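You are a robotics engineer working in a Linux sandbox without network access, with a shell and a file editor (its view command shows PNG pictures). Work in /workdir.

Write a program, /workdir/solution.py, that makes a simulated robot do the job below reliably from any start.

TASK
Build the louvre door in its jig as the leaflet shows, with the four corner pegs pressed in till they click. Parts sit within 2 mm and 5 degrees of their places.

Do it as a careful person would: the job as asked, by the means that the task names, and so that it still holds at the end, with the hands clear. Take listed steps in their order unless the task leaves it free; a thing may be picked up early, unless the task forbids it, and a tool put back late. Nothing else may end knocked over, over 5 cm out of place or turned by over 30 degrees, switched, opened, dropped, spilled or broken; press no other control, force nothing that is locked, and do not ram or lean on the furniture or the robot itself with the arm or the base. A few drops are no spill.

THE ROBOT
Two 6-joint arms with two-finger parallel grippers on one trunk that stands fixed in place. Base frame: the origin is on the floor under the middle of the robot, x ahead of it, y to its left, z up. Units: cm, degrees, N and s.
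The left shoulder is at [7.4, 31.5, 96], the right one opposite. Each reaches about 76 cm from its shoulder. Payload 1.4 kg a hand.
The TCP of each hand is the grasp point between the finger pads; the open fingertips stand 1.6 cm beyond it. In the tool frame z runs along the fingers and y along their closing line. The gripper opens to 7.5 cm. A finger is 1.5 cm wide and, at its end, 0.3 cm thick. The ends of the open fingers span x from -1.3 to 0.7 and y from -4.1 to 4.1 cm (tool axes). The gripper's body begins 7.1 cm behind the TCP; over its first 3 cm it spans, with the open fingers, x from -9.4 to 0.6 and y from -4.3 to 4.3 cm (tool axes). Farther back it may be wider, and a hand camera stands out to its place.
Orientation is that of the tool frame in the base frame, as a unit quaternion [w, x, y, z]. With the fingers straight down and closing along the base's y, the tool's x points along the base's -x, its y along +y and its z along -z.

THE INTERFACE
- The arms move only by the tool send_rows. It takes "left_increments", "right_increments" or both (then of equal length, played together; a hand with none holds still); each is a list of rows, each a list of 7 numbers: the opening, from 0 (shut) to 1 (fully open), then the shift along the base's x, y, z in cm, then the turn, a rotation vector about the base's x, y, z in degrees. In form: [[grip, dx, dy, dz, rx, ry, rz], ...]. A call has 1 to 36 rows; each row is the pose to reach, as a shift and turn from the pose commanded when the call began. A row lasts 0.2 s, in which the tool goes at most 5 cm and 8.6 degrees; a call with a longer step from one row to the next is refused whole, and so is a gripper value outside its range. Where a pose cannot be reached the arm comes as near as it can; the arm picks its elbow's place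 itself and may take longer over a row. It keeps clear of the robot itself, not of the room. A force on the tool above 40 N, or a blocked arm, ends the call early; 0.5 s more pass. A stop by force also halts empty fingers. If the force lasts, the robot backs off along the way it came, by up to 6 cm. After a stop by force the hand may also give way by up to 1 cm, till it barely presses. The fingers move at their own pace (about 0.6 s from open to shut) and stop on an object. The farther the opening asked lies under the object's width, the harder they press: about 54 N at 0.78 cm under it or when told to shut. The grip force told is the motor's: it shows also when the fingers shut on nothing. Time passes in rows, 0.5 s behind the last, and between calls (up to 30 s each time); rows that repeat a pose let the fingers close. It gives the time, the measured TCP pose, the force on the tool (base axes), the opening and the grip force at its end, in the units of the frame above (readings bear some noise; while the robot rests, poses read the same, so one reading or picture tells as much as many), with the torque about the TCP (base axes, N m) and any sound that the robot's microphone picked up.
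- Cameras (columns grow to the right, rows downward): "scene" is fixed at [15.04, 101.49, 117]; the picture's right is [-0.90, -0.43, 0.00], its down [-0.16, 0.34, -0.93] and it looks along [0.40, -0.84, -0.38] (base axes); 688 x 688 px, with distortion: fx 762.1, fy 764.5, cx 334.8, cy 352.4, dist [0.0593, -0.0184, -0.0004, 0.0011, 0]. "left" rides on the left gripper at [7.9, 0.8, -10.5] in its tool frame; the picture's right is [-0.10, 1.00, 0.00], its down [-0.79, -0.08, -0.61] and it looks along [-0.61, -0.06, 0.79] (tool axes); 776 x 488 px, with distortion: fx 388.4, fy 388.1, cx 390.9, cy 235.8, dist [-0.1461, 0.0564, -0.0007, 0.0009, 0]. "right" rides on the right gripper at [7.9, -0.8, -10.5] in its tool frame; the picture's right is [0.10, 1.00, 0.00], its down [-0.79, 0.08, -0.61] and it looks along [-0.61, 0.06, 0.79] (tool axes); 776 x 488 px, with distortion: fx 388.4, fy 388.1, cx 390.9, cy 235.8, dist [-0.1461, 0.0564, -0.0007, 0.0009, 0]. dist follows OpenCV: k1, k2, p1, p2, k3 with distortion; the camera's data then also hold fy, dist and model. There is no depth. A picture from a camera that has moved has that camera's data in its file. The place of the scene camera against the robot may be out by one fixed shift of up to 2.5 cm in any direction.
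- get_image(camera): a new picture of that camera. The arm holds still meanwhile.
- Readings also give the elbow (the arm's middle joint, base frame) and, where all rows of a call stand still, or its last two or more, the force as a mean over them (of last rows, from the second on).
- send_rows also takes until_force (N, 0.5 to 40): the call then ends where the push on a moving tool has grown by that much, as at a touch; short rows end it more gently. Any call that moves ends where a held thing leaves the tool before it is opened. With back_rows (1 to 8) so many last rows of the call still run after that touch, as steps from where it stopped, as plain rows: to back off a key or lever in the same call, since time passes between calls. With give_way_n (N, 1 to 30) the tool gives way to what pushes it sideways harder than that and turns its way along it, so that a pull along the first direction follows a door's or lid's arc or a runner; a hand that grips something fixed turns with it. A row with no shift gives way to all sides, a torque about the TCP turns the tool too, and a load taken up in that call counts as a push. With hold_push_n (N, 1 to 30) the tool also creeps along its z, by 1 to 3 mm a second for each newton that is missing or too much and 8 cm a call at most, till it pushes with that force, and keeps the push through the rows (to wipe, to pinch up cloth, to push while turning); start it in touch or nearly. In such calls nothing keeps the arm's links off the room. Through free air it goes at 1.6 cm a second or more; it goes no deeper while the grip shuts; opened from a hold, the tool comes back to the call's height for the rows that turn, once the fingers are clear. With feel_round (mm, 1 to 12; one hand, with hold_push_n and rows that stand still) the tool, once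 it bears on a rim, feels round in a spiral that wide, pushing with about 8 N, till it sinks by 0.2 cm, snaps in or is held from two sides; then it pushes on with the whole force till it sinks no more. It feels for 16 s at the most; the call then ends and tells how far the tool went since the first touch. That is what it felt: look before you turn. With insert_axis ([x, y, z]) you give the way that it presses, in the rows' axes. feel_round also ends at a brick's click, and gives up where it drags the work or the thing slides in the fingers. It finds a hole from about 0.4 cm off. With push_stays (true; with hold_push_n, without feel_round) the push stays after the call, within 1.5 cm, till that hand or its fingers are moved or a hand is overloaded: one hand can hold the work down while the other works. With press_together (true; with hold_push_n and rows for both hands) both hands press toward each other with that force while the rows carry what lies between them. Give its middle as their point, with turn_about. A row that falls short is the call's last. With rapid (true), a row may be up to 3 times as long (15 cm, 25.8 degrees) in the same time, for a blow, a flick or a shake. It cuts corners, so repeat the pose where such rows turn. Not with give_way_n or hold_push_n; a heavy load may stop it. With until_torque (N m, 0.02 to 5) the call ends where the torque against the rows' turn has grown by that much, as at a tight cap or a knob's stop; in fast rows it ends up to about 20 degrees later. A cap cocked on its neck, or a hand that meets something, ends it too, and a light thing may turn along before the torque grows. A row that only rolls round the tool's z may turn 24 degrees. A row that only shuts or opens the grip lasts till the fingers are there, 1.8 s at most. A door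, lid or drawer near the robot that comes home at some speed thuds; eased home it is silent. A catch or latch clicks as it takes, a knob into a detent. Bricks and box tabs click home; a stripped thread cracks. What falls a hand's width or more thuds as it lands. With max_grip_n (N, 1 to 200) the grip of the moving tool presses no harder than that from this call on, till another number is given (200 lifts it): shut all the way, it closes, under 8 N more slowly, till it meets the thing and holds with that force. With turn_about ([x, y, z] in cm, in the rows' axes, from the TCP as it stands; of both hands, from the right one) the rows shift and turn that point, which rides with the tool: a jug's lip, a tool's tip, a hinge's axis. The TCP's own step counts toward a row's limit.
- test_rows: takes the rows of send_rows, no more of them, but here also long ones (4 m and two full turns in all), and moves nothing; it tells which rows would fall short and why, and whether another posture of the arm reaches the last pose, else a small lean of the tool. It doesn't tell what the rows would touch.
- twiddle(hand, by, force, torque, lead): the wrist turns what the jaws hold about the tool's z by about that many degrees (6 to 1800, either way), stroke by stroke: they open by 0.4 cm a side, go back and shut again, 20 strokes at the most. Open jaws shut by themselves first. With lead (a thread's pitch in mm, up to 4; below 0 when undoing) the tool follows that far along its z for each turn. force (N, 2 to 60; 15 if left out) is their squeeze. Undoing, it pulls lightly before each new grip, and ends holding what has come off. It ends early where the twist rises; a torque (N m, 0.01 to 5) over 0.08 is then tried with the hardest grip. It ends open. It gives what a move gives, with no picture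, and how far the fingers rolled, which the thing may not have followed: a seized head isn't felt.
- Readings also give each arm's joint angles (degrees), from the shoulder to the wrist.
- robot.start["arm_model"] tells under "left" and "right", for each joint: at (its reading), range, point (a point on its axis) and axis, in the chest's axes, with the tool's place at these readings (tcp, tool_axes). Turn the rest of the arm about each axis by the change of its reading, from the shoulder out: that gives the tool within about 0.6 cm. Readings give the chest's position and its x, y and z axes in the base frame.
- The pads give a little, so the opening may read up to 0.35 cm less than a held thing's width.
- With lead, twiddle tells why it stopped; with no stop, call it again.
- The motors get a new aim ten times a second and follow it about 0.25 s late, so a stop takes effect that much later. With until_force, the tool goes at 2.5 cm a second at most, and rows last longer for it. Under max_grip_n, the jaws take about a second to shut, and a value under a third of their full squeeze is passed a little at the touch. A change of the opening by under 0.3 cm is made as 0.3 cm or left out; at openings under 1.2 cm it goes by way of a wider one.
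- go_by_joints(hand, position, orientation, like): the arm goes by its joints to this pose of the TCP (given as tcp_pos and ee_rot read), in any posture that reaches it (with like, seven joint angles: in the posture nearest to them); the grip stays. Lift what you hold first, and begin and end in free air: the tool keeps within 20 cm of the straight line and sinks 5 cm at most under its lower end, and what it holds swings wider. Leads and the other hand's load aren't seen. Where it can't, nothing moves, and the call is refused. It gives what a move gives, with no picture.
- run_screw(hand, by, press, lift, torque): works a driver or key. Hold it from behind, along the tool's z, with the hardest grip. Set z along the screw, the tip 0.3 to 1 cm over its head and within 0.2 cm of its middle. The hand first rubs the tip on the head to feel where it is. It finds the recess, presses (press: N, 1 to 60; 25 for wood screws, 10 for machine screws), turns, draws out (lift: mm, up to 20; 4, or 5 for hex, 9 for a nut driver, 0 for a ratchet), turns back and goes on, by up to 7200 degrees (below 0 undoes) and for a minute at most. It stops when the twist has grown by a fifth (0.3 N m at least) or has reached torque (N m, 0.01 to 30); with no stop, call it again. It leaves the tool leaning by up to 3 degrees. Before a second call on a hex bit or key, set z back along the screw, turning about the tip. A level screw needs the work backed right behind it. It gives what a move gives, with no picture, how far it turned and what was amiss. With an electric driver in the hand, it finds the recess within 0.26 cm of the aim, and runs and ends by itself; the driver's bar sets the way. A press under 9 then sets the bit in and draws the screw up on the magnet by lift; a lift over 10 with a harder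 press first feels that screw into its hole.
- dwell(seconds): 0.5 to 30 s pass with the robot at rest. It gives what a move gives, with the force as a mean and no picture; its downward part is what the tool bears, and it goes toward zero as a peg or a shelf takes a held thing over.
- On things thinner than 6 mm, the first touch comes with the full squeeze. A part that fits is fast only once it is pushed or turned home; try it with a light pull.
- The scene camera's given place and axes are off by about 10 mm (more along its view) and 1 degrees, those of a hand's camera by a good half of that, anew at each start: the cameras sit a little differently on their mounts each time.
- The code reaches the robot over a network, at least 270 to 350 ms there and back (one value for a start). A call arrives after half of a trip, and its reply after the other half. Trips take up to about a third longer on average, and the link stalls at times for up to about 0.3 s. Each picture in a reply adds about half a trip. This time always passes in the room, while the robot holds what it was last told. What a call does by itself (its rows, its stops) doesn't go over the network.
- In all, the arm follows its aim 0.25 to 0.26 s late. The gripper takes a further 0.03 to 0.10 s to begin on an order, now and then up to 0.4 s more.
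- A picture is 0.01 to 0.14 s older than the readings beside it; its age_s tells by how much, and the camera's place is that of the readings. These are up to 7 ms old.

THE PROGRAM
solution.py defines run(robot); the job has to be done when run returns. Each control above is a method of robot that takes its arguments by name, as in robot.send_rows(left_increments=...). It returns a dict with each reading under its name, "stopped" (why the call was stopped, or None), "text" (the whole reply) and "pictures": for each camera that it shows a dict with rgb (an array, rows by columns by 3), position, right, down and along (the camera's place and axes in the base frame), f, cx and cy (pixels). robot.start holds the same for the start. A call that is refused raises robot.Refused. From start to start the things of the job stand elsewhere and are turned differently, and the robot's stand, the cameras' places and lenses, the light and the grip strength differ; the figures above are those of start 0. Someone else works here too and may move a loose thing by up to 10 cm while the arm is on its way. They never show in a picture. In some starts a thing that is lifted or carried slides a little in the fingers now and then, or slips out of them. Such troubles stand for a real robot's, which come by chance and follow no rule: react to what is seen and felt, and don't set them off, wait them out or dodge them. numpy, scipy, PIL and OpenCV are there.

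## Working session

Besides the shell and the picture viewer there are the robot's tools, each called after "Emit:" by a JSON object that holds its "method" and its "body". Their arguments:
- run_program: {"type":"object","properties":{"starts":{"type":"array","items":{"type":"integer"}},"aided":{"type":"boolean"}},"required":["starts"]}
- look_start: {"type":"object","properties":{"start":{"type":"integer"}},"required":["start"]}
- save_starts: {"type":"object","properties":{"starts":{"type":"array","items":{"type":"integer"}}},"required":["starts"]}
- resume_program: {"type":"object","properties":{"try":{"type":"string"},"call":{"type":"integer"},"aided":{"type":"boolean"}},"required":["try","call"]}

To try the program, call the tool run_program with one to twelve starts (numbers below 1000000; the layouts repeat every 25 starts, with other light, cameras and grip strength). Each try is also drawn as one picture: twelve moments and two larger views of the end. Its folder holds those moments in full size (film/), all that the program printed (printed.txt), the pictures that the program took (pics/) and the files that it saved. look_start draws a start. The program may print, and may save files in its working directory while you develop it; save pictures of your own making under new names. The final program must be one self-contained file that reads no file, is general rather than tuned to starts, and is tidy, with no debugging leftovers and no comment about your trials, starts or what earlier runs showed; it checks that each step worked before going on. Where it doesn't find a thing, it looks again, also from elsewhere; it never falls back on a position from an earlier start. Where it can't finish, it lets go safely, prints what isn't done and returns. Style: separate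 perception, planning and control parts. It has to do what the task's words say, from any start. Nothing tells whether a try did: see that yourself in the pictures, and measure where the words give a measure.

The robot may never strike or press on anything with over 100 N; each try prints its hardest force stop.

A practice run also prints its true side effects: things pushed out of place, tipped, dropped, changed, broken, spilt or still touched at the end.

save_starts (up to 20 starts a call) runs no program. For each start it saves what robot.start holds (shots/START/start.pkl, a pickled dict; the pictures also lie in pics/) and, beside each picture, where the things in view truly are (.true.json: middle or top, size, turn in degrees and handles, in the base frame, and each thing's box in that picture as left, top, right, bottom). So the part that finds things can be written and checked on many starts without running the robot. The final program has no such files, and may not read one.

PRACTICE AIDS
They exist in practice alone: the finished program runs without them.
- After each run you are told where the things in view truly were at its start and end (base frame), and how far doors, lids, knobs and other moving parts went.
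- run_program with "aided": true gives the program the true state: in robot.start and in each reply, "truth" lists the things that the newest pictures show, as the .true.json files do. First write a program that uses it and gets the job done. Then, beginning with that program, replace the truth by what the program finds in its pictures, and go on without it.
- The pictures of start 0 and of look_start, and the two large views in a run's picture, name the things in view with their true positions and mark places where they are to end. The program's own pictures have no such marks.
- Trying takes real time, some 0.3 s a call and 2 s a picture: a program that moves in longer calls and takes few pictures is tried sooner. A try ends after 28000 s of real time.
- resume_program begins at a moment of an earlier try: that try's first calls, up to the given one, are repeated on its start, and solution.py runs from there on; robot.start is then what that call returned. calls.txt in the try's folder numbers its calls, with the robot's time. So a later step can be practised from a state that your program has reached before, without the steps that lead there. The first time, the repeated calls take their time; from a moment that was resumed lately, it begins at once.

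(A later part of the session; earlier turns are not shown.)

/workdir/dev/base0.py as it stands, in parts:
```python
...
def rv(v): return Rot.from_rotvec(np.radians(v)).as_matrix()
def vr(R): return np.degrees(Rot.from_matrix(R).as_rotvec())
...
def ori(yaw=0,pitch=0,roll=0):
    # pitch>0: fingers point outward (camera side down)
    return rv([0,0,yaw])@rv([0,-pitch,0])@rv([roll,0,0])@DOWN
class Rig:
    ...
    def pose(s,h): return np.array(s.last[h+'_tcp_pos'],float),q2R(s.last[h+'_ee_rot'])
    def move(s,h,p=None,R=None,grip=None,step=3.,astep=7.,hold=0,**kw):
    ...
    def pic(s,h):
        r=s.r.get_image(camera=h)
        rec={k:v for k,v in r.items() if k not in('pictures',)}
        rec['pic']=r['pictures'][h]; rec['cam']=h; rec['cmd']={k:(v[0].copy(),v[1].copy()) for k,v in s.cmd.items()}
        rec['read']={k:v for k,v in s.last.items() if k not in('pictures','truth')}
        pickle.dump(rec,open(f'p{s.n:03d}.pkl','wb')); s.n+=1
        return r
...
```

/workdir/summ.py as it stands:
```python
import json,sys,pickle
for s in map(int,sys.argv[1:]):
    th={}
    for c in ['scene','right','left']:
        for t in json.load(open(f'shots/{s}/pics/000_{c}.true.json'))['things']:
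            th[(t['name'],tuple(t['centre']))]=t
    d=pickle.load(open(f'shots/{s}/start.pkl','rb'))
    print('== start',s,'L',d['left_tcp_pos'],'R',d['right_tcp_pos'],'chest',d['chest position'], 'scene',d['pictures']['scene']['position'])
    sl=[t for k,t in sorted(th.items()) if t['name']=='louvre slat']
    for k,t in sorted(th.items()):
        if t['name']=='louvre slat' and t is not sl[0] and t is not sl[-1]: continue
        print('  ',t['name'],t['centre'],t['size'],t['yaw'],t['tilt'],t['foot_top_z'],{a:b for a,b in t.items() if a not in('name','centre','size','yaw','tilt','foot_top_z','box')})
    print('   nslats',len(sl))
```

View /workdir/pics/m1.png

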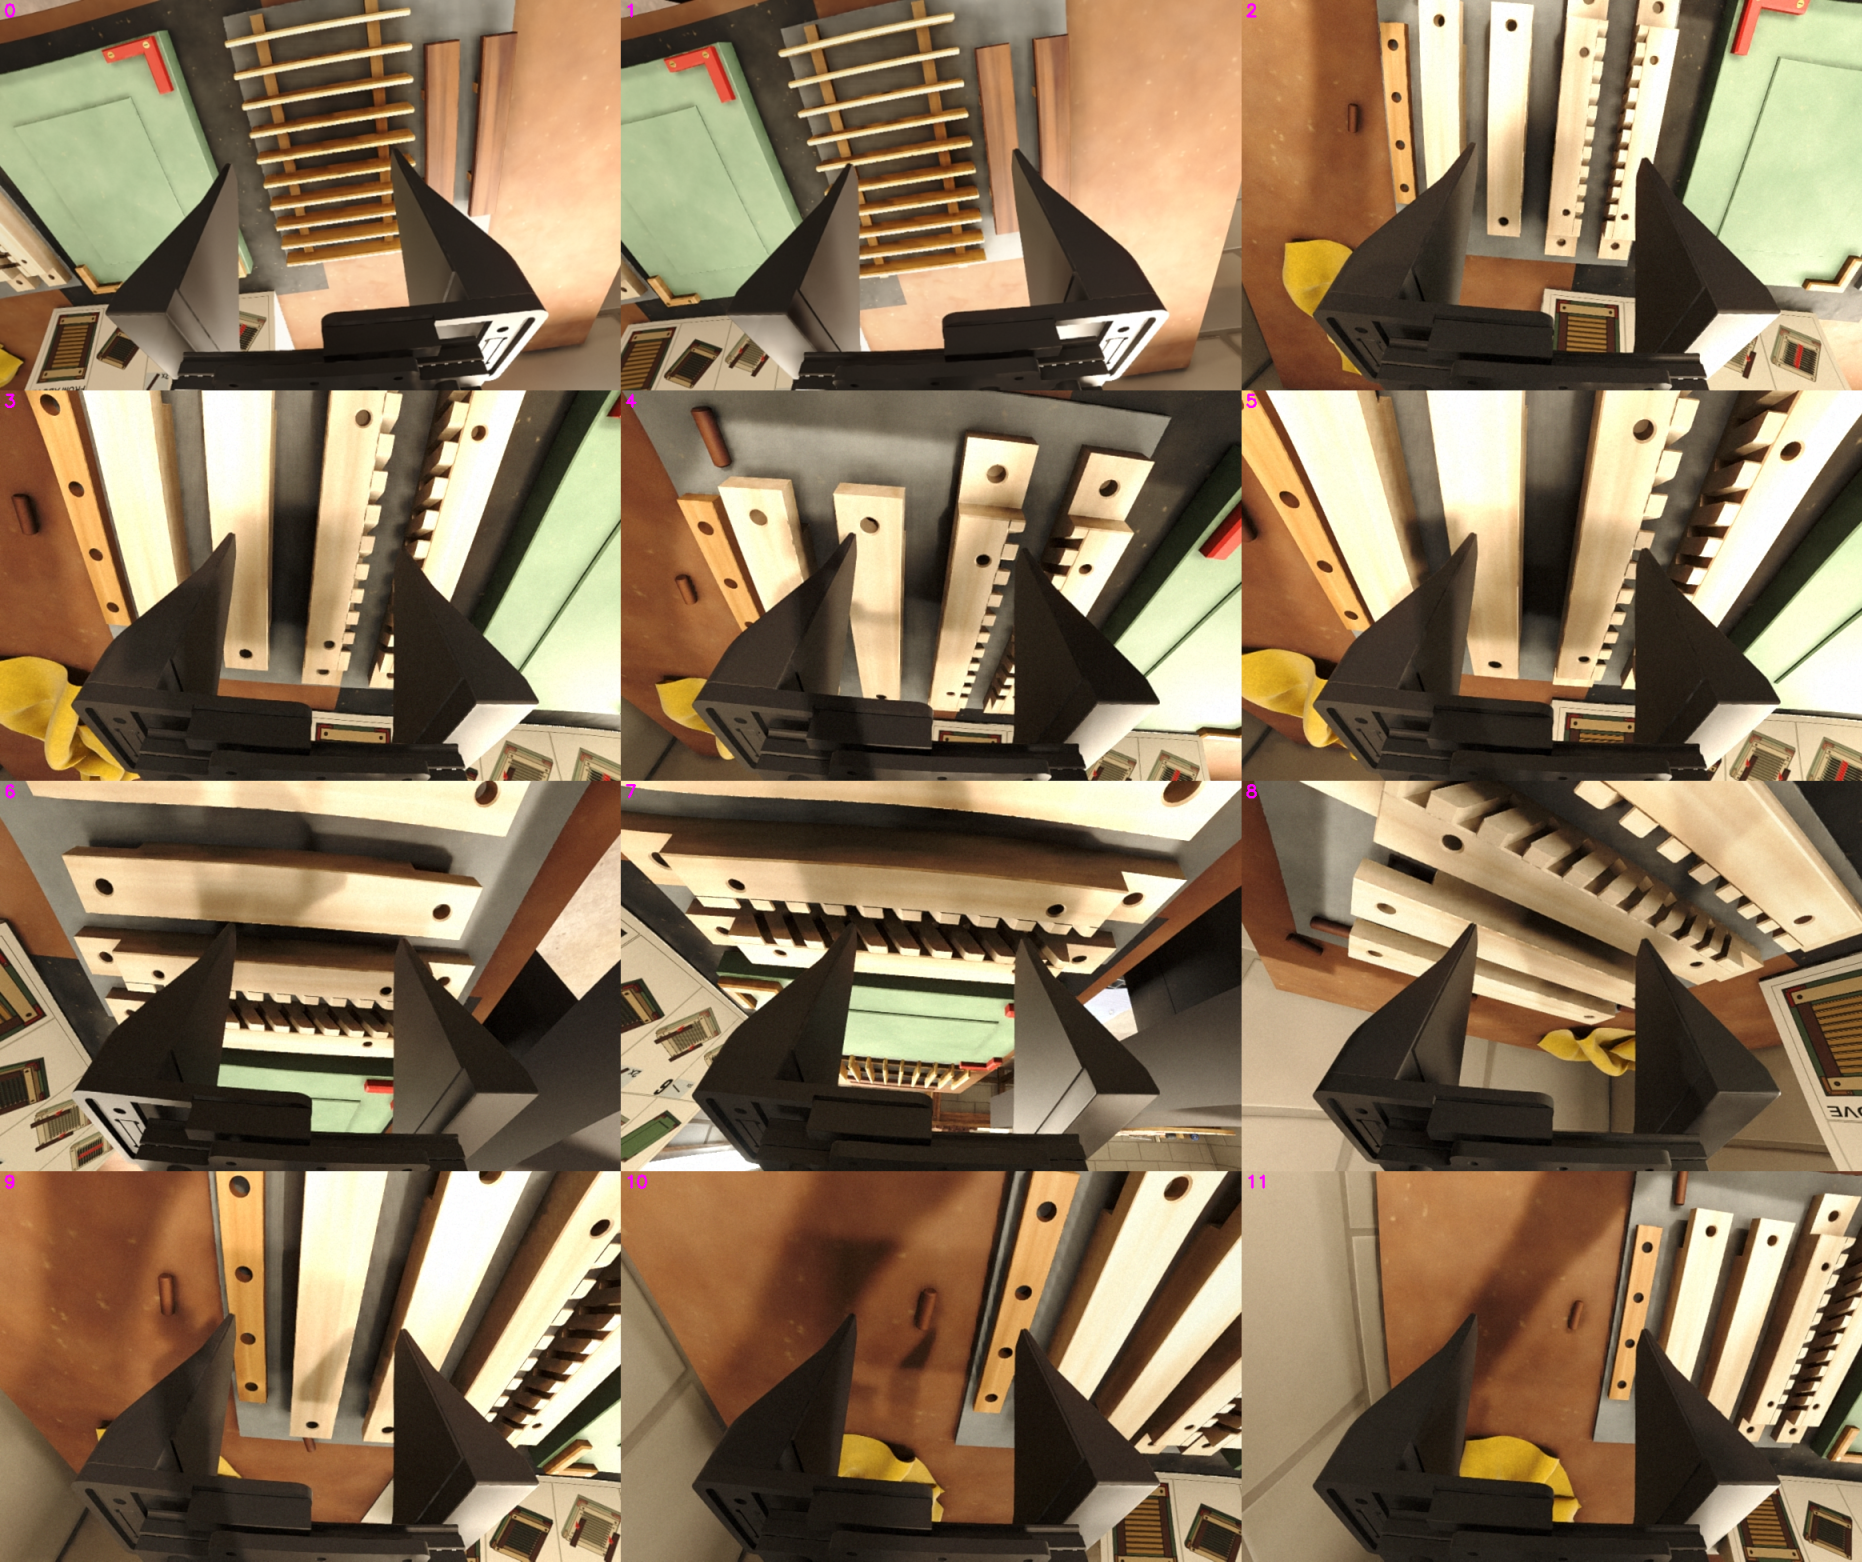

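View /workdir/pics/m.png

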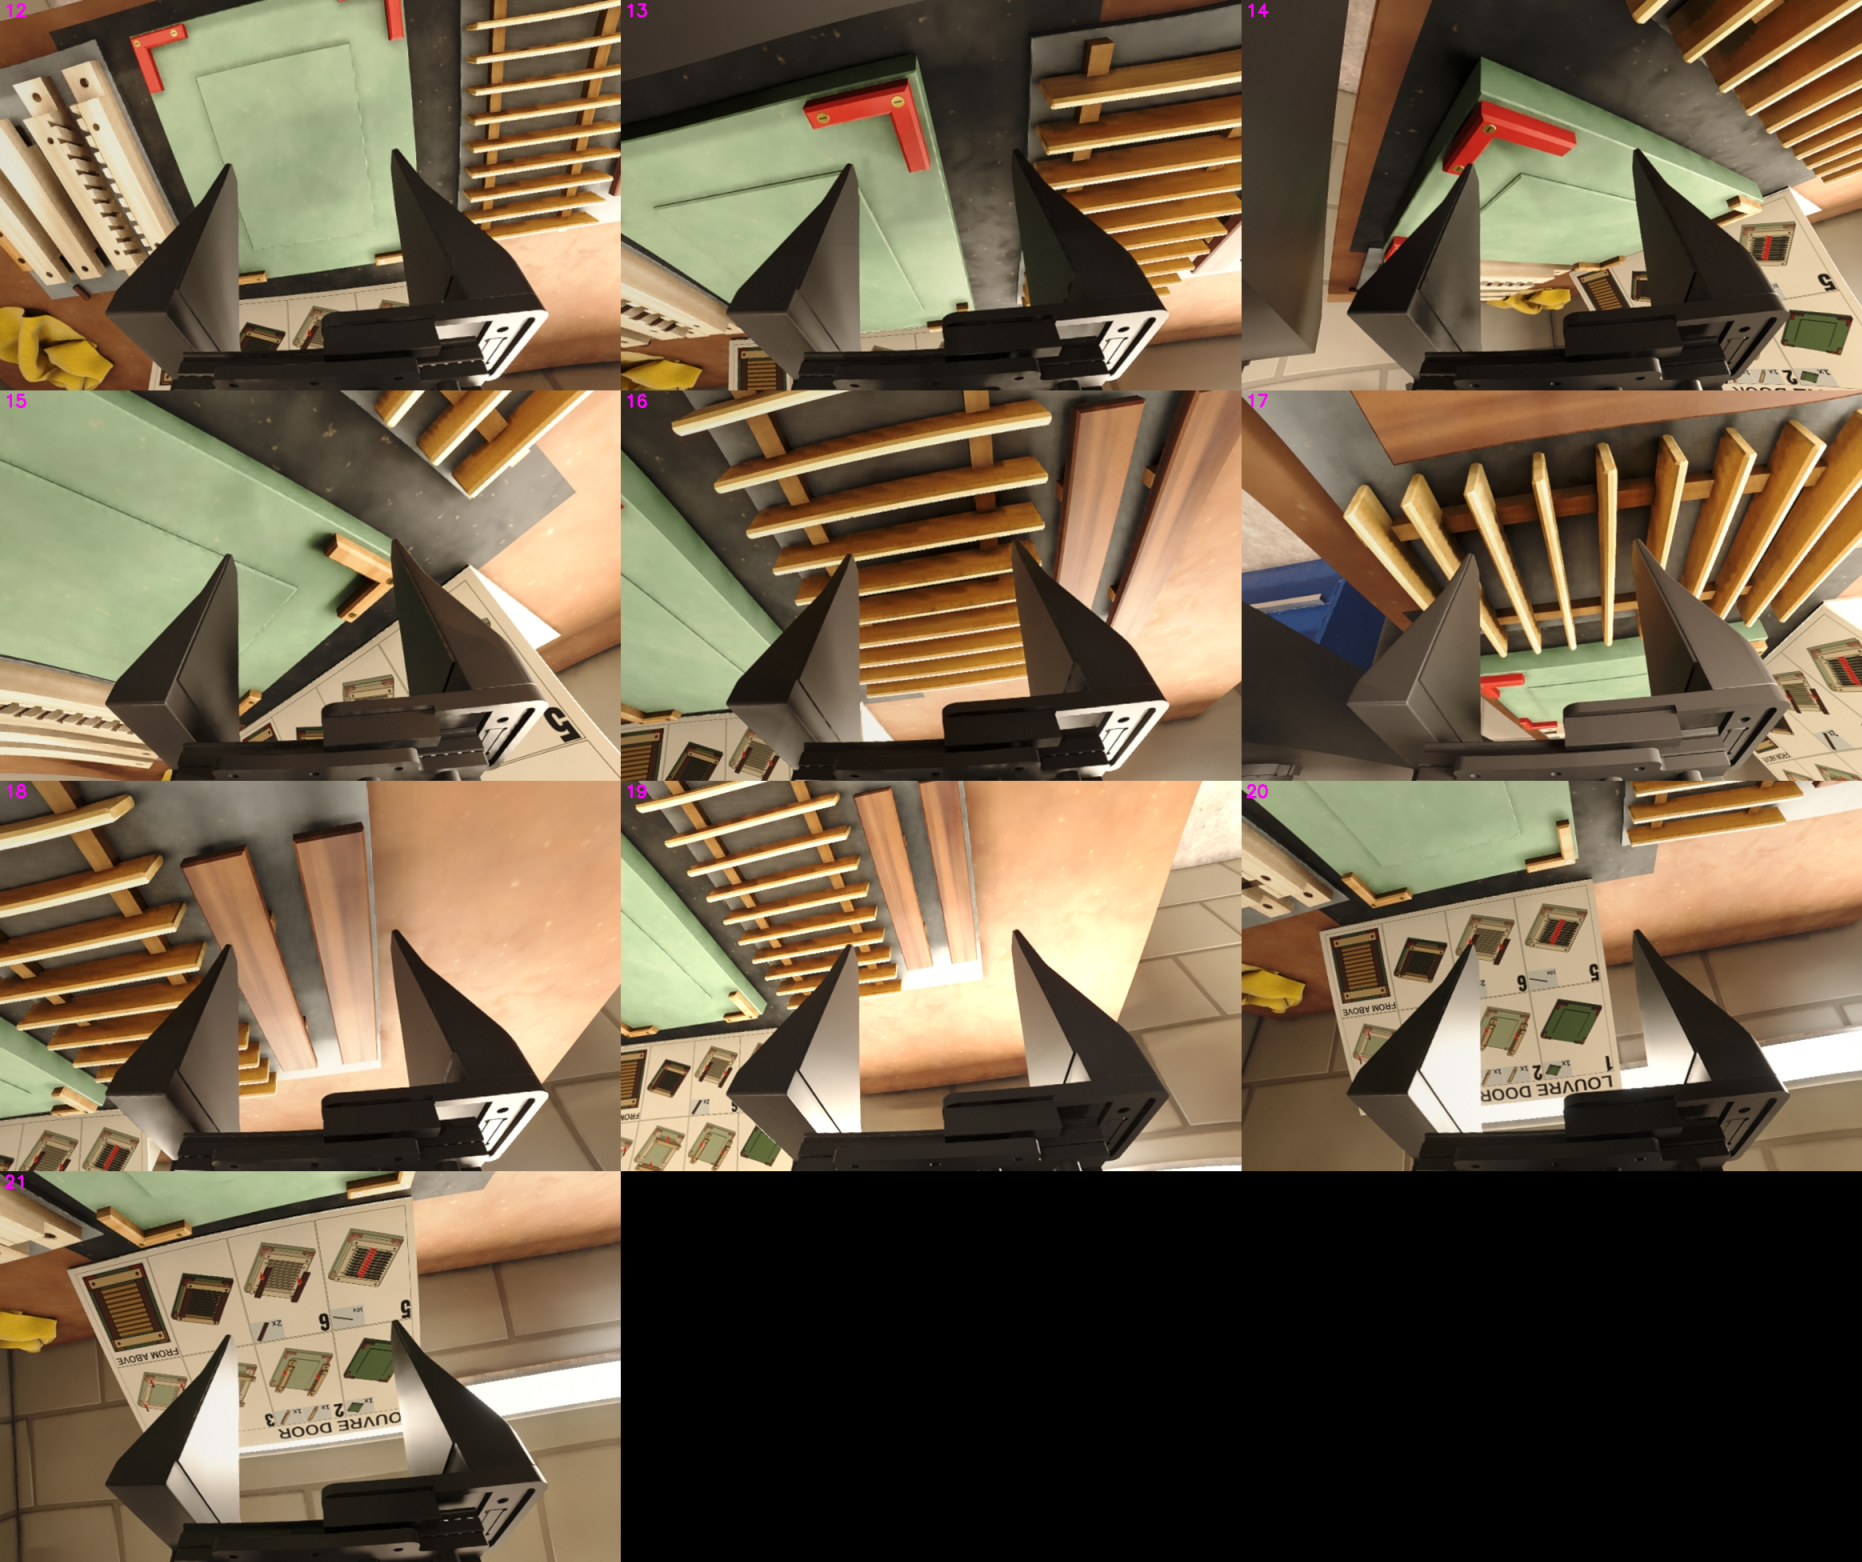

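```bash
cd /workdir; python3 summ.py 0 1 2 8 9 10 13 18 19 24 | cut -c1-150; cat runs/004_start20/calls.txt | head -5; ls runs/004_start20
```

```text
== start 0 L [20.81, 51.21, 102.83] R [27.33, -1.65, 96.62] chest [-0.03, -0.01, 96.0] scene [ 15.04 101.49 117.  ]
   cover strip [50.2, 60.4, 76.0] [3.4, 21.6, 1.9] -88.0 0 [75.1, 77.0] {}
   cover strip [50.4, 54.6, 76.0] [3.4, 21.6, 1.9] -88.0 0 [75.1, 77.0] {}
   lapped rail [52.5, -24.9, 76.3] [23.0, 3.6, 2.8] 0.0 0 [74.9, 77.7] {}
   lapped rail [52.5, -18.5, 76.3] [23.0, 3.6, 2.8] 0.0 0 [74.9, 77.7] {}
   left slotted stile [52.5, -5.5, 76.3] [3.6, 29.0, 2.8] -90.0 0 [74.9, 77.7] {}
   louvre jig [48.6, 13.2, 75.8] [26.6, 32.2, 3.6] 93.0 0 [74.0, 77.6] {}
   louvre slat [36.8, 42.2, 76.4] [17.3, 0.6, 2.6] -88.0 0 [75.1, 77.7] {}
   louvre slat [61.6, 43.1, 76.4] [17.3, 0.6, 2.6] -88.0 0 [75.1, 77.7] {}
   right slotted stile [52.5, -11.9, 76.3] [3.6, 29.0, 2.8] -90.0 0 [74.9, 77.7] {}
   nslats 9
== start 1 L [30.16, 31.51, 96.56] R [30.49, -38.13, 96.38] chest [-0.01, 0.01, 95.99] scene [-14.82  89.19 114.1 ]
   cover strip [41.0, 53.3, 76.0] [3.4, 21.6, 1.9] -92.0 0 [75.1, 77.0] {}
   cover strip [48.2, 61.1, 75.7] [3.4, 21.6, 1.9] 99.0 43 [73.3, 78.0] {}
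   lapped rail [39.5, -17.2, 76.3] [23.0, 3.6, 2.8] -175.0 0 [74.9, 77.7] {}
   lapped rail [42.7, -24.0, 76.3] [23.0, 3.6, 2.8] 3.0 0 [74.9, 77.7] {}
   left slotted stile [41.6, -4.7, 76.3] [3.6, 29.0, 2.8] -87.0 0 [74.9, 77.7] {}
   louvre jig [42.5, 14.0, 75.8] [26.6, 32.2, 3.6] -90.0 0 [74.0, 77.6] {}
   louvre slat [26.7, 41.9, 76.4] [17.3, 0.6, 2.6] -92.0 0 [75.1, 77.7] {}
   louvre slat [51.4, 41.0, 76.4] [17.3, 0.6, 2.6] -92.0 0 [75.1, 77.7] {}
   right slotted stile [41.9, -11.1, 76.3] [3.6, 29.0, 2.8] -87.0 0 [74.9, 77.7] {}
   nslats 9
== start 2 L [28.71, 31.66, 96.62] R [30.56, -38.37, 96.23] chest [0.02, 0.01, 96.0] scene [-15.46 122.07 123.79]
   cover strip [44.8, 59.7, 76.0] [3.4, 21.6, 1.9] -85.0 0 [75.1, 77.0] {}
   cover strip [45.4, 54.0, 76.0] [3.4, 21.6, 1.9] -85.0 0 [75.1, 77.0] {}
   lapped rail [47.5, -24.9, 76.3] [23.0, 3.6, 2.8] 0.0 0 [74.9, 77.7] {}
   lapped rail [47.5, -18.5, 76.3] [23.0, 3.6, 2.8] 0.0 0 [74.9, 77.7] {}
   left slotted stile [47.5, -5.5, 76.3] [3.6, 29.0, 2.8] -90.0 0 [74.9, 77.7] {}
   louvre jig [47.5, 14.0, 75.8] [26.6, 32.2, 3.6] -90.0 0 [74.0, 77.6] {}
   louvre slat [32.6, 40.8, 76.4] [17.3, 0.6, 2.6] -85.0 0 [75.1, 77.7] {}
   louvre slat [57.3, 43.1, 76.4] [17.3, 0.6, 2.6] -85.0 0 [75.1, 77.7] {}
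   right slotted stile [47.5, -11.9, 76.3] [3.6, 29.0, 2.8] -90.0 0 [74.9, 77.7] {}
   nslats 9
== start 8 L [25.83, 29.96, 98.76] R [27.24, -0.25, 96.57] chest [0.02, 0.0, 95.98] scene [ -0.53  98.85 124.25]
   cover strip [21.7, 61.1, 74.9] [3.4, 21.6, 1.9] -81.0 33 [73.2, 76.7] {}
   cover strip [31.1, 53.0, 76.0] [3.4, 21.6, 1.9] -82.0 0 [75.1, 77.0] {}
   lapped rail [32.3, -24.2, 76.3] [23.0, 3.6, 2.8] 0.0 0 [74.9, 77.7] {}
   lapped rail [32.3, -17.8, 76.3] [23.0, 3.6, 2.8] 0.0 0 [74.9, 77.7] {}
   left slotted stile [32.2, -4.8, 76.3] [3.6, 29.0, 2.8] -90.0 0 [74.9, 77.7] {}
   louvre jig [32.5, 14.0, 75.8] [26.6, 32.2, 3.6] -90.0 0 [74.0, 77.6] {}
   louvre slat [18.8, 39.3, 76.4] [17.3, 0.6, 2.6] -82.0 0 [75.1, 77.7] {}
   louvre slat [43.4, 42.6, 76.4] [17.3, 0.6, 2.6] -82.0 0 [75.1, 77.7] {}
   right slotted stile [32.2, -11.2, 76.3] [3.6, 29.0, 2.8] -90.0 0 [74.9, 77.7] {}
   nslats 9
== start 9 L [34.47, 19.3, 96.52] R [26.8, -5.65, 96.6] chest [-0.02, -0.0, 95.99] scene [ 12.79  91.79 127.42]
   cover strip [34.8, 53.9, 75.0] [3.4, 21.6, 1.9] -88.0 180 [74.0, 75.9] {}
   cover strip [40.3, 41.7, 76.0] [3.4, 21.6, 1.9] -90.0 0 [75.1, 77.0] {}
   lapped rail [42.5, -28.5, 76.3] [23.0, 3.6, 2.8] 0.0 0 [74.9, 77.7] {}
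   lapped rail [47.7, -35.7, 76.3] [23.0, 3.6, 2.8] -179.0 0 [74.9, 77.7] {}
   left slotted stile [42.5, -15.5, 76.3] [3.6, 29.0, 2.8] -90.0 0 [74.9, 77.7] {}
   louvre jig [42.5, 4.0, 75.8] [26.6, 32.2, 3.6] -90.0 0 [74.0, 77.6] {}
   louvre slat [26.3, 29.9, 76.4] [17.3, 0.6, 2.6] -90.0 0 [75.1, 77.7] {}
   louvre slat [51.1, 29.7, 76.4] [17.3, 0.6, 2.6] -90.0 0 [75.1, 77.7] {}
   right slotted stile [42.5, -21.9, 76.3] [3.6, 29.0, 2.8] -90.0 0 [74.9, 77.7] {}
   nslats 9
== start 10 L [31.47, 23.94, 103.11] R [27.04, -3.42, 96.62] chest [-0.01, -0.01, 96.02] scene [ -5.27  89.08 120.45]
   cover strip [37.0, 48.2, 76.0] [3.4, 21.6, 1.9] -90.0 0 [75.1, 77.0] {}
   cover strip [37.0, 54.0, 76.0] [3.4, 21.6, 1.9] -90.0 0 [75.1, 77.0] {}
   lapped rail [37.5, -29.9, 76.3] [23.0, 3.6, 2.8] 0.0 0 [74.9, 77.7] {}
   lapped rail [37.5, -23.5, 76.3] [23.0, 3.6, 2.8] 0.0 0 [74.9, 77.7] {}
   left slotted stile [37.5, -10.5, 76.3] [3.6, 29.0, 2.8] -90.0 0 [74.9, 77.7] {}
   louvre jig [37.5, 9.0, 75.8] [26.6, 32.2, 3.6] -90.0 0 [74.0, 77.6] {}
   louvre slat [23.0, 36.3, 76.4] [17.3, 0.6, 2.6] -90.0 0 [75.1, 77.7] {}
   louvre slat [47.8, 36.3, 76.4] [17.3, 0.6, 2.6] -90.0 0 [75.1, 77.7] {}
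   right slotted stile [34.2, -16.2, 76.3] [3.6, 29.0, 2.8] 93.0 0 [74.9, 77.7] {}
   nslats 9
== start 13 L [24.48, 48.46, 101.24] R [27.39, -44.11, 98.89] chest [-0.0, -0.0, 96.01] scene [  9.53 114.44 143.14]
   cover strip [53.3, 49.9, 76.0] [3.4, 21.6, 1.9] -89.0 0 [75.1, 77.0] {}
   cover strip [53.4, 44.1, 76.0] [3.4, 21.6, 1.9] -89.0 0 [75.1, 77.0] {}
   lapped rail [52.5, -34.9, 76.3] [23.0, 3.6, 2.8] 0.0 0 [74.9, 77.7] {}
   lapped rail [52.5, -28.5, 76.3] [23.0, 3.6, 2.8] 0.0 0 [74.9, 77.7] {}
   left slotted stile [52.5, -15.5, 76.3] [3.6, 29.0, 2.8] -90.0 0 [74.9, 77.7] {}
   louvre jig [52.5, 4.0, 75.8] [26.6, 32.2, 3.6] -90.0 0 [74.0, 77.6] {}
   louvre slat [39.6, 32.0, 76.4] [17.3, 0.6, 2.6] -89.0 0 [75.1, 77.7] {}
   louvre slat [64.4, 32.4, 76.4] [17.3, 0.6, 2.6] -89.0 0 [75.1, 77.7] {}
   right slotted stile [52.5, -21.9, 76.3] [3.6, 29.0, 2.8] -90.0 0 [74.9, 77.7] {}
   nslats 9
== start 18 L [25.79, 46.69, 96.44] R [30.91, -12.68, 96.6] chest [-0.01, 0.01, 96.0] scene [  9.51 119.56 113.12]
   cover strip [52.0, 37.0, 76.0] [3.4, 21.6, 1.9] -95.0 0 [75.1, 77.0] {}
   cover strip [52.5, 42.8, 76.0] [3.4, 21.6, 1.9] -95.0 0 [75.1, 77.0] {}
   lapped rail [52.8, -34.5, 76.3] [23.0, 3.6, 2.8] 1.0 0 [74.9, 77.7] {}
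   lapped rail [52.9, -40.9, 76.3] [23.0, 3.6, 2.8] 1.0 0 [74.9, 77.7] {}
   left slotted stile [52.5, -21.5, 76.3] [3.6, 29.0, 2.8] -89.0 0 [74.9, 77.7] {}
   louvre jig [52.5, -1.0, 75.8] [26.6, 32.2, 3.6] -90.0 0 [74.0, 77.6] {}
   louvre slat [37.0, 26.4, 76.4] [17.3, 0.6, 2.6] -95.0 0 [75.1, 77.7] {}
   louvre slat [61.7, 24.2, 76.4] [17.3, 0.6, 2.6] -95.0 0 [75.1, 77.7] {}
   right slotted stile [52.6, -27.9, 76.3] [3.6, 29.0, 2.8] -89.0 0 [74.9, 77.7] {}
   nslats 9
== start 19 L [19.92, 52.23, 96.64] R [30.23, -39.31, 96.18] chest [-0.03, -0.0, 95.99] scene [ 28.32 105.9  125.82]
   cover strip [30.7, 58.0, 75.6] [3.4, 21.6, 1.9] -125.0 6 [73.7, 77.4] {}
   cover strip [54.3, 52.7, 75.6] [3.4, 21.6, 1.9] -87.0 4 [73.8, 77.3] {}
   lapped rail [34.7, -36.9, 75.4] [23.0, 3.6, 2.8] -10.0 0 [74.0, 76.8] {}
   lapped rail [43.9, -20.3, 76.3] [23.0, 3.6, 2.8] -8.0 0 [74.9, 77.7] {}
   left slotted stile [42.2, -4.5, 76.3] [3.6, 29.0, 2.8] -92.0 0 [74.9, 77.7] {}
   louvre jig [42.5, 14.0, 75.8] [26.6, 32.2, 3.6] -90.0 0 [74.0, 77.6] {}
   louvre slat [28.5, 39.4, 76.4] [17.3, 0.6, 2.6] -87.0 0 [75.1, 77.7] {}
   louvre slat [53.3, 40.7, 76.4] [17.3, 0.6, 2.6] -87.0 0 [75.1, 77.7] {}
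   right slotted stile [42.0, -10.9, 76.3] [3.6, 29.0, 2.8] -92.0 0 [74.9, 77.7] {}
   nslats 9
== start 24 L [29.16, 16.36, 99.64] R [32.27, -8.61, 96.6] chest [-0.02, 0.0, 95.99] scene [  0.32  90.6  115.43]
   cover strip [30.6, 48.9, 75.8] [3.4, 21.6, 1.9] -74.0 6 [73.7, 77.8] {}
   cover strip [33.1, 41.6, 76.0] [3.4, 21.6, 1.9] -90.0 0 [75.1, 77.0] {}
   lapped rail [32.5, -28.5, 76.3] [23.0, 3.6, 2.8] 0.0 0 [74.9, 77.7] {}
   left slotted stile [32.5, -15.5, 76.3] [3.6, 29.0, 2.8] -90.0 0 [74.9, 77.7] {}
   louvre jig [32.5, 4.0, 75.8] [26.6, 32.2, 3.6] -90.0 0 [74.0, 77.6] {}
   louvre slat [19.1, 29.8, 76.4] [17.3, 0.6, 2.6] -90.0 0 [75.1, 77.7] {}
   louvre slat [47.0, 29.6, 76.4] [17.3, 0.6, 2.6] -90.0 0 [75.1, 77.7] {}
   right slotted stile [32.5, -21.9, 76.3] [3.6, 29.0, 2.8] -90.0 0 [74.9, 77.7] {}
   nslats 10
1 1.4 s send_rows
2 1.7 s get_image
3 3.3 s send_rows
4 3.7 s get_image
5 6.5 s send_rows
calls.txt
film
film.png
p000.pkl
p001.pkl
p002.pkl
p003.pkl
p004.pkl
p005.pkl
p006.pkl
p007.pkl
p008.pkl
p009.pkl
p010.pkl
p011.pkl
p012.pkl
p013.pkl
p014.pkl
p015.pkl
p016.pkl
p017.pkl
p018.pkl
p019.pkl
p020.pkl
p021.pkl
pics
printed.txt
solution.py
```

```bash
cd /workdir; cat > dev/x1.py <<'E'
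def run(robot):
    g=Rig(robot); log=[]
    def mv(h,tag,*a,**k):
        r=g.move(h,*a,**k); p,R=g.cmd[h]
        log.append((tag,h,p.copy(),R.copy(),{k:v for k,v in r.items() if k not in('pictures','truth')}))
        return r
    h='left'
    mv('right','park',[28,-35,97],ori(0,0),hold=2)
    rng=np.random.default_rng(1)
    for base,R0 in (([45,10,86],ori(0,0)),([48,8,86],rv([0,-35,0])@ori(-90,0))):
        mv(h,'go',[35,25,95],ori(-30,0),grip=0)
        mv(h,'go',base,R0,hold=2)
        for i in range(3): mv(h,'rep')
        for ax in range(3):
            for s in (1,1,1,1,1,-1,-1,-1,-1,-1): mv(h,'stair%d'%ax,g.cmd[h][0]+np.eye(3)[ax]*.1*s)
        for s in (1,1,1,1,-1,-1,-1,-1): mv(h,'yaw',None,rv([0,0,.3*s])@g.cmd[h][1])
        for gain in (1,.6,1,.6):
            tp=np.array(base)+rng.uniform(-2,2,3); tR=rv(rng.uniform(-3,3,3))@R0
            mv(h,'go',tp,tR)
            for i in range(6):
                p,R=g.pose(h); e=tp-p; w=vr(tR@R.T)
                print(gain,i,np.round(e,2),np.round(w,2))
                mv(h,'fb',g.cmd[h][0]+gain*e,rv(gain*w)@g.cmd[h][1])
        for i in range(8): mv(h,'down',g.cmd[h][0]+g.cmd[h][1][:,2]*.4)
    pickle.dump(log,open('log.pkl','wb'))
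    def show(t,r): print(t,r[h+'_tcp_pos'],r[h+'_contact_force'],r['stopped'])
    def sync(): g.cmd[h]=list(g.pose(h))
    mv(h,'go',[40,13,88],ori(0,0),hold=2)
    show('touch',mv(h,'t',[40,13,76],step=1,until_force=6)); sync()
    z=g.cmd[h][0][2]
    show('up',mv(h,'t',[40,13,z+.35]))
    g.pic(h)
    for i in range(9):
        show('pull',mv(h,'t',g.cmd[h][0]+[-1,0,0],step=.5))
        if g.last['stopped']: sync(); break
    g.pic(h)
    mv(h,'go',g.cmd[h][0]+[1,0,0]); mv(h,'go',g.cmd[h][0]+[0,0,10])
    mv(h,'go',[45,49.9,88],ori(0,0),hold=2)
    g.pic(h)
    mv(h,'go',[45.9,32,86],ori(-90,0),hold=2)
    g.pic(h)
    mv(h,'go',[44.2,32,82],ori(-90,0),hold=2)
    g.pic(h)
    show('touch',mv(h,'t',[44.2,32,77.8],step=1,until_force=6)); sync()
    g.pic(h)
    for i in range(8):
        show('pull',mv(h,'t',g.cmd[h][0]+[-1,0,0],step=.5))
        if g.last['stopped']: sync(); break
    g.pic(h)
    mv(h,'go',g.cmd[h][0]+[1,0,0]); mv(h,'go',g.cmd[h][0]+[0,0,10])
    g.pic(h)
E
cat dev/base0.py dev/x1.py > solution.py
```

```text
(no output)
```

Emit:
{"method": "run_program", "body": {"starts": [13], "aided": true}}

```text
start 13: the program ran to its end; ended at 242 s after 195 calls; force stops 0; side effects: none; picture: runs/007_start13/film.png
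truly, at the start (base frame, cm): louvre jig middle [52.5, 4.0, 75.8], turned -90.0 degrees; left slotted stile middle [52.5, -15.5, 76.3], turned -90.0 degrees; lapped rail middle [52.5, -28.5, 76.3], turned 0.0 degrees; cover strip middle [53.3, 49.9, 76.0], turned -89.0 degrees; right slotted stile middle [52.5, -21.9, 76.3], turned -90.0 degrees; lapped rail middle [52.5, -34.9, 76.3], turned 0.0 degrees; cover strip middle [53.4, 44.1, 76.0], turned -89.0 degrees; louvre slat middle [39.6, 32.0, 76.4], turned -89.0 degrees; louvre slat middle [42.7, 32.0, 76.4], turned -89.0 degrees; louvre slat middle [45.8, 32.1, 76.4], turned -89.0 degrees; louvre slat middle [48.9, 32.1, 76.4], turned -89.0 degrees; louvre slat middle [52.0, 32.2, 76.4], turned -89.0 degrees; louvre slat middle [55.1, 32.2, 76.4], turned -89.0 degrees; louvre slat middle [58.2, 32.3, 76.4], turned -89.0 degrees; louvre slat middle [61.3, 32.3, 76.4], turned -89.0 degrees; louvre slat middle [64.4, 32.4, 76.4], turned -89.0 degrees
truly, at the end (base frame, cm): louvre jig middle [52.0, 3.8, 75.8], turned -88.0 degrees; left slotted stile middle [52.5, -15.5, 76.3], turned -90.0 degrees; lapped rail middle [52.5, -28.5, 76.3], turned 0.0 degrees; cover strip middle [50.4, 49.2, 76.0], turned -93.0 degrees; right slotted stile middle [52.5, -21.9, 76.3], turned -90.0 degrees; lapped rail middle [52.5, -34.9, 76.3], turned 0.0 degrees; cover strip middle [50.1, 43.4, 76.0], turned -93.0 degrees; louvre slat middle [35.6, 32.2, 76.4], turned -93.0 degrees; louvre slat middle [38.6, 32.0, 76.4], turned -93.0 degrees; louvre slat middle [41.8, 31.9, 76.4], turned -93.0 degrees; louvre slat middle [44.9, 31.8, 76.4], turned -93.0 degrees; louvre slat middle [48.0, 31.6, 76.4], turned -93.0 degrees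; louvre slat middle [51.1, 31.5, 76.4], turned -93.0 degrees; louvre slat middle [54.2, 31.3, 76.4], turned -93.0 degrees; louvre slat middle [57.3, 31.2, 76.4], turned -93.0 degrees; louvre slat middle [60.4, 31.0, 76.4], turned -93.0 degrees
]
1 5 [-0.08 -0.03 -0.09] [-0.05  0.1  -0.01]
0.6 0 [-0.09 -0.05 -0.2 ] [0.04 0.83 0.35]
0.6 1 [-0.06 -0.01  0.03] [-0.18  0.25  0.02]
0.6 2 [ 0.02 -0.09  0.  ] [ 0.18 -0.2  -0.21]
0.6 3 [-0.03  0.03 -0.01] [ 0.17 -0.09 -0.09]
0.6 4 [-0.08  0.14 -0.09] [ 0.18 -0.2   0.02]
0.6 5 [0.09 0.02 0.17] [-0.16 -0.32  0.02]
1 0 [ 0.11  0.01 -0.11] [ 0.03 -0.09  0.11]
1 1 [ 0.09 -0.    0.12] [-0.13 -0.09  0.06]
1 2 [-0.14  0.15 -0.08] [0.12 0.17 0.05]
1 3 [-0.08  0.11 -0.02] [0.05 0.09 0.03]
1 4 [ 0.1  -0.19  0.29] [-0.25 -0.28 -0.07]
1 5 [ 0.05 -0.06  0.11] [-0.28 -0.25  0.01]
0.6 0 [-0.01  0.13  0.09] [0.04 0.13 0.38]
0.6 1 [-0.1   0.08  0.03] [0.18 0.24 0.17]
0.6 2 [-0.05 -0.01 -0.06] [-0.02 -0.27 -0.24]
0.6 3 [-0.04 -0.03 -0.02] [-0.02 -0.11 -0.24]
0.6 4 [0.02 0.1  0.02] [-0.07 -0.27 -0.09]
0.6 5 [ 0.08 -0.04  0.17] [-0.25 -0.1  -0.05]
1 0 [-0.06  0.04  0.3 ] [-0.68 -0.19  0.02]
1 1 [ 0.05  0.   -0.03] [-0.12  0.08  0.1 ]
1 2 [ 0.06 -0.09  0.01] [-0.02 -0.02  0.05]
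1 3 [0.14 0.06 0.01] [-0.04  0.    0.13]
1 4 [-0.   -0.1  -0.01] [ 0.    0.15 -0.03]
1 5 [-0.09  0.04 -0.04] [ 0.57 -0.09  0.06]
0.6 0 [-0.05  0.12 -0.06] [0.52 0.12 0.05]
0.6 1 [-0.07  0.13 -0.03] [0.42 0.07 0.1 ]
0.6 2 [-0.01  0.04  0.03] [ 0.11 -0.14  0.01]
0.6 3 [-0.01  0.04  0.02] [ 0.11 -0.14  0.01]
0.6 4 [ 0.04 -0.03  0.1 ] [-0.2   0.06 -0.09]
0.6 5 [ 0.05 -0.04  0.13] [-0.2   0.06 -0.09]
touch [40.03, 12.98, 78.18] [-1.0, 1.2, 0.5] stopped in row 12 (left hand): the force on the tool changed by as much as was asked; the commanded pose now lies on the row's line, as far along as the tool got
up [40.03, 13.0, 78.22] [1.6, -0.4, -0.6] None
pull [38.88, 13.23, 78.21] [-2.2, 1.0, 0.0] None
pull [38.55, 13.13, 78.28] [3.1, -0.7, -0.3] None
pull [38.45, 13.09, 78.33] [4.3, 0.0, 0.8] None
pull [38.35, 13.04, 78.36] [5.1, 1.6, 0.4] None
pull [38.28, 13.0, 78.42] [6.1, 0.9, -1.1] None
pull [37.98, 12.69, 78.59] [6.9, 1.0, -0.5] None
pull [37.59, 12.4, 78.82] [7.3, 0.7, 0.7] None
pull [37.23, 12.13, 79.0] [7.2, 1.1, 1.2] None
pull [32.65, 12.72, 78.84] [0.5, 0.6, 0.6] None
touch [44.24, 31.88, 78.01] [0.2, -0.1, 1.5] None
pull [43.33, 31.89, 77.58] [1.3, -0.2, -0.6] None
pull [43.16, 31.89, 77.71] [2.9, 0.1, -0.1] None
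pull [43.09, 31.9, 77.79] [3.9, 0.5, -0.5] None
pull [42.61, 31.85, 78.01] [4.9, 0.7, 0.2] None
pull [41.78, 31.94, 78.12] [6.4, -0.5, -1.7] None
pull [40.49, 31.94, 78.1] [2.4, -0.3, 1.7] None
pull [39.75, 31.86, 78.14] [3.9, 0.5, 1.1] None
pull [38.94, 31.86, 78.23] [4.7, -0.6, 0.7] None
```

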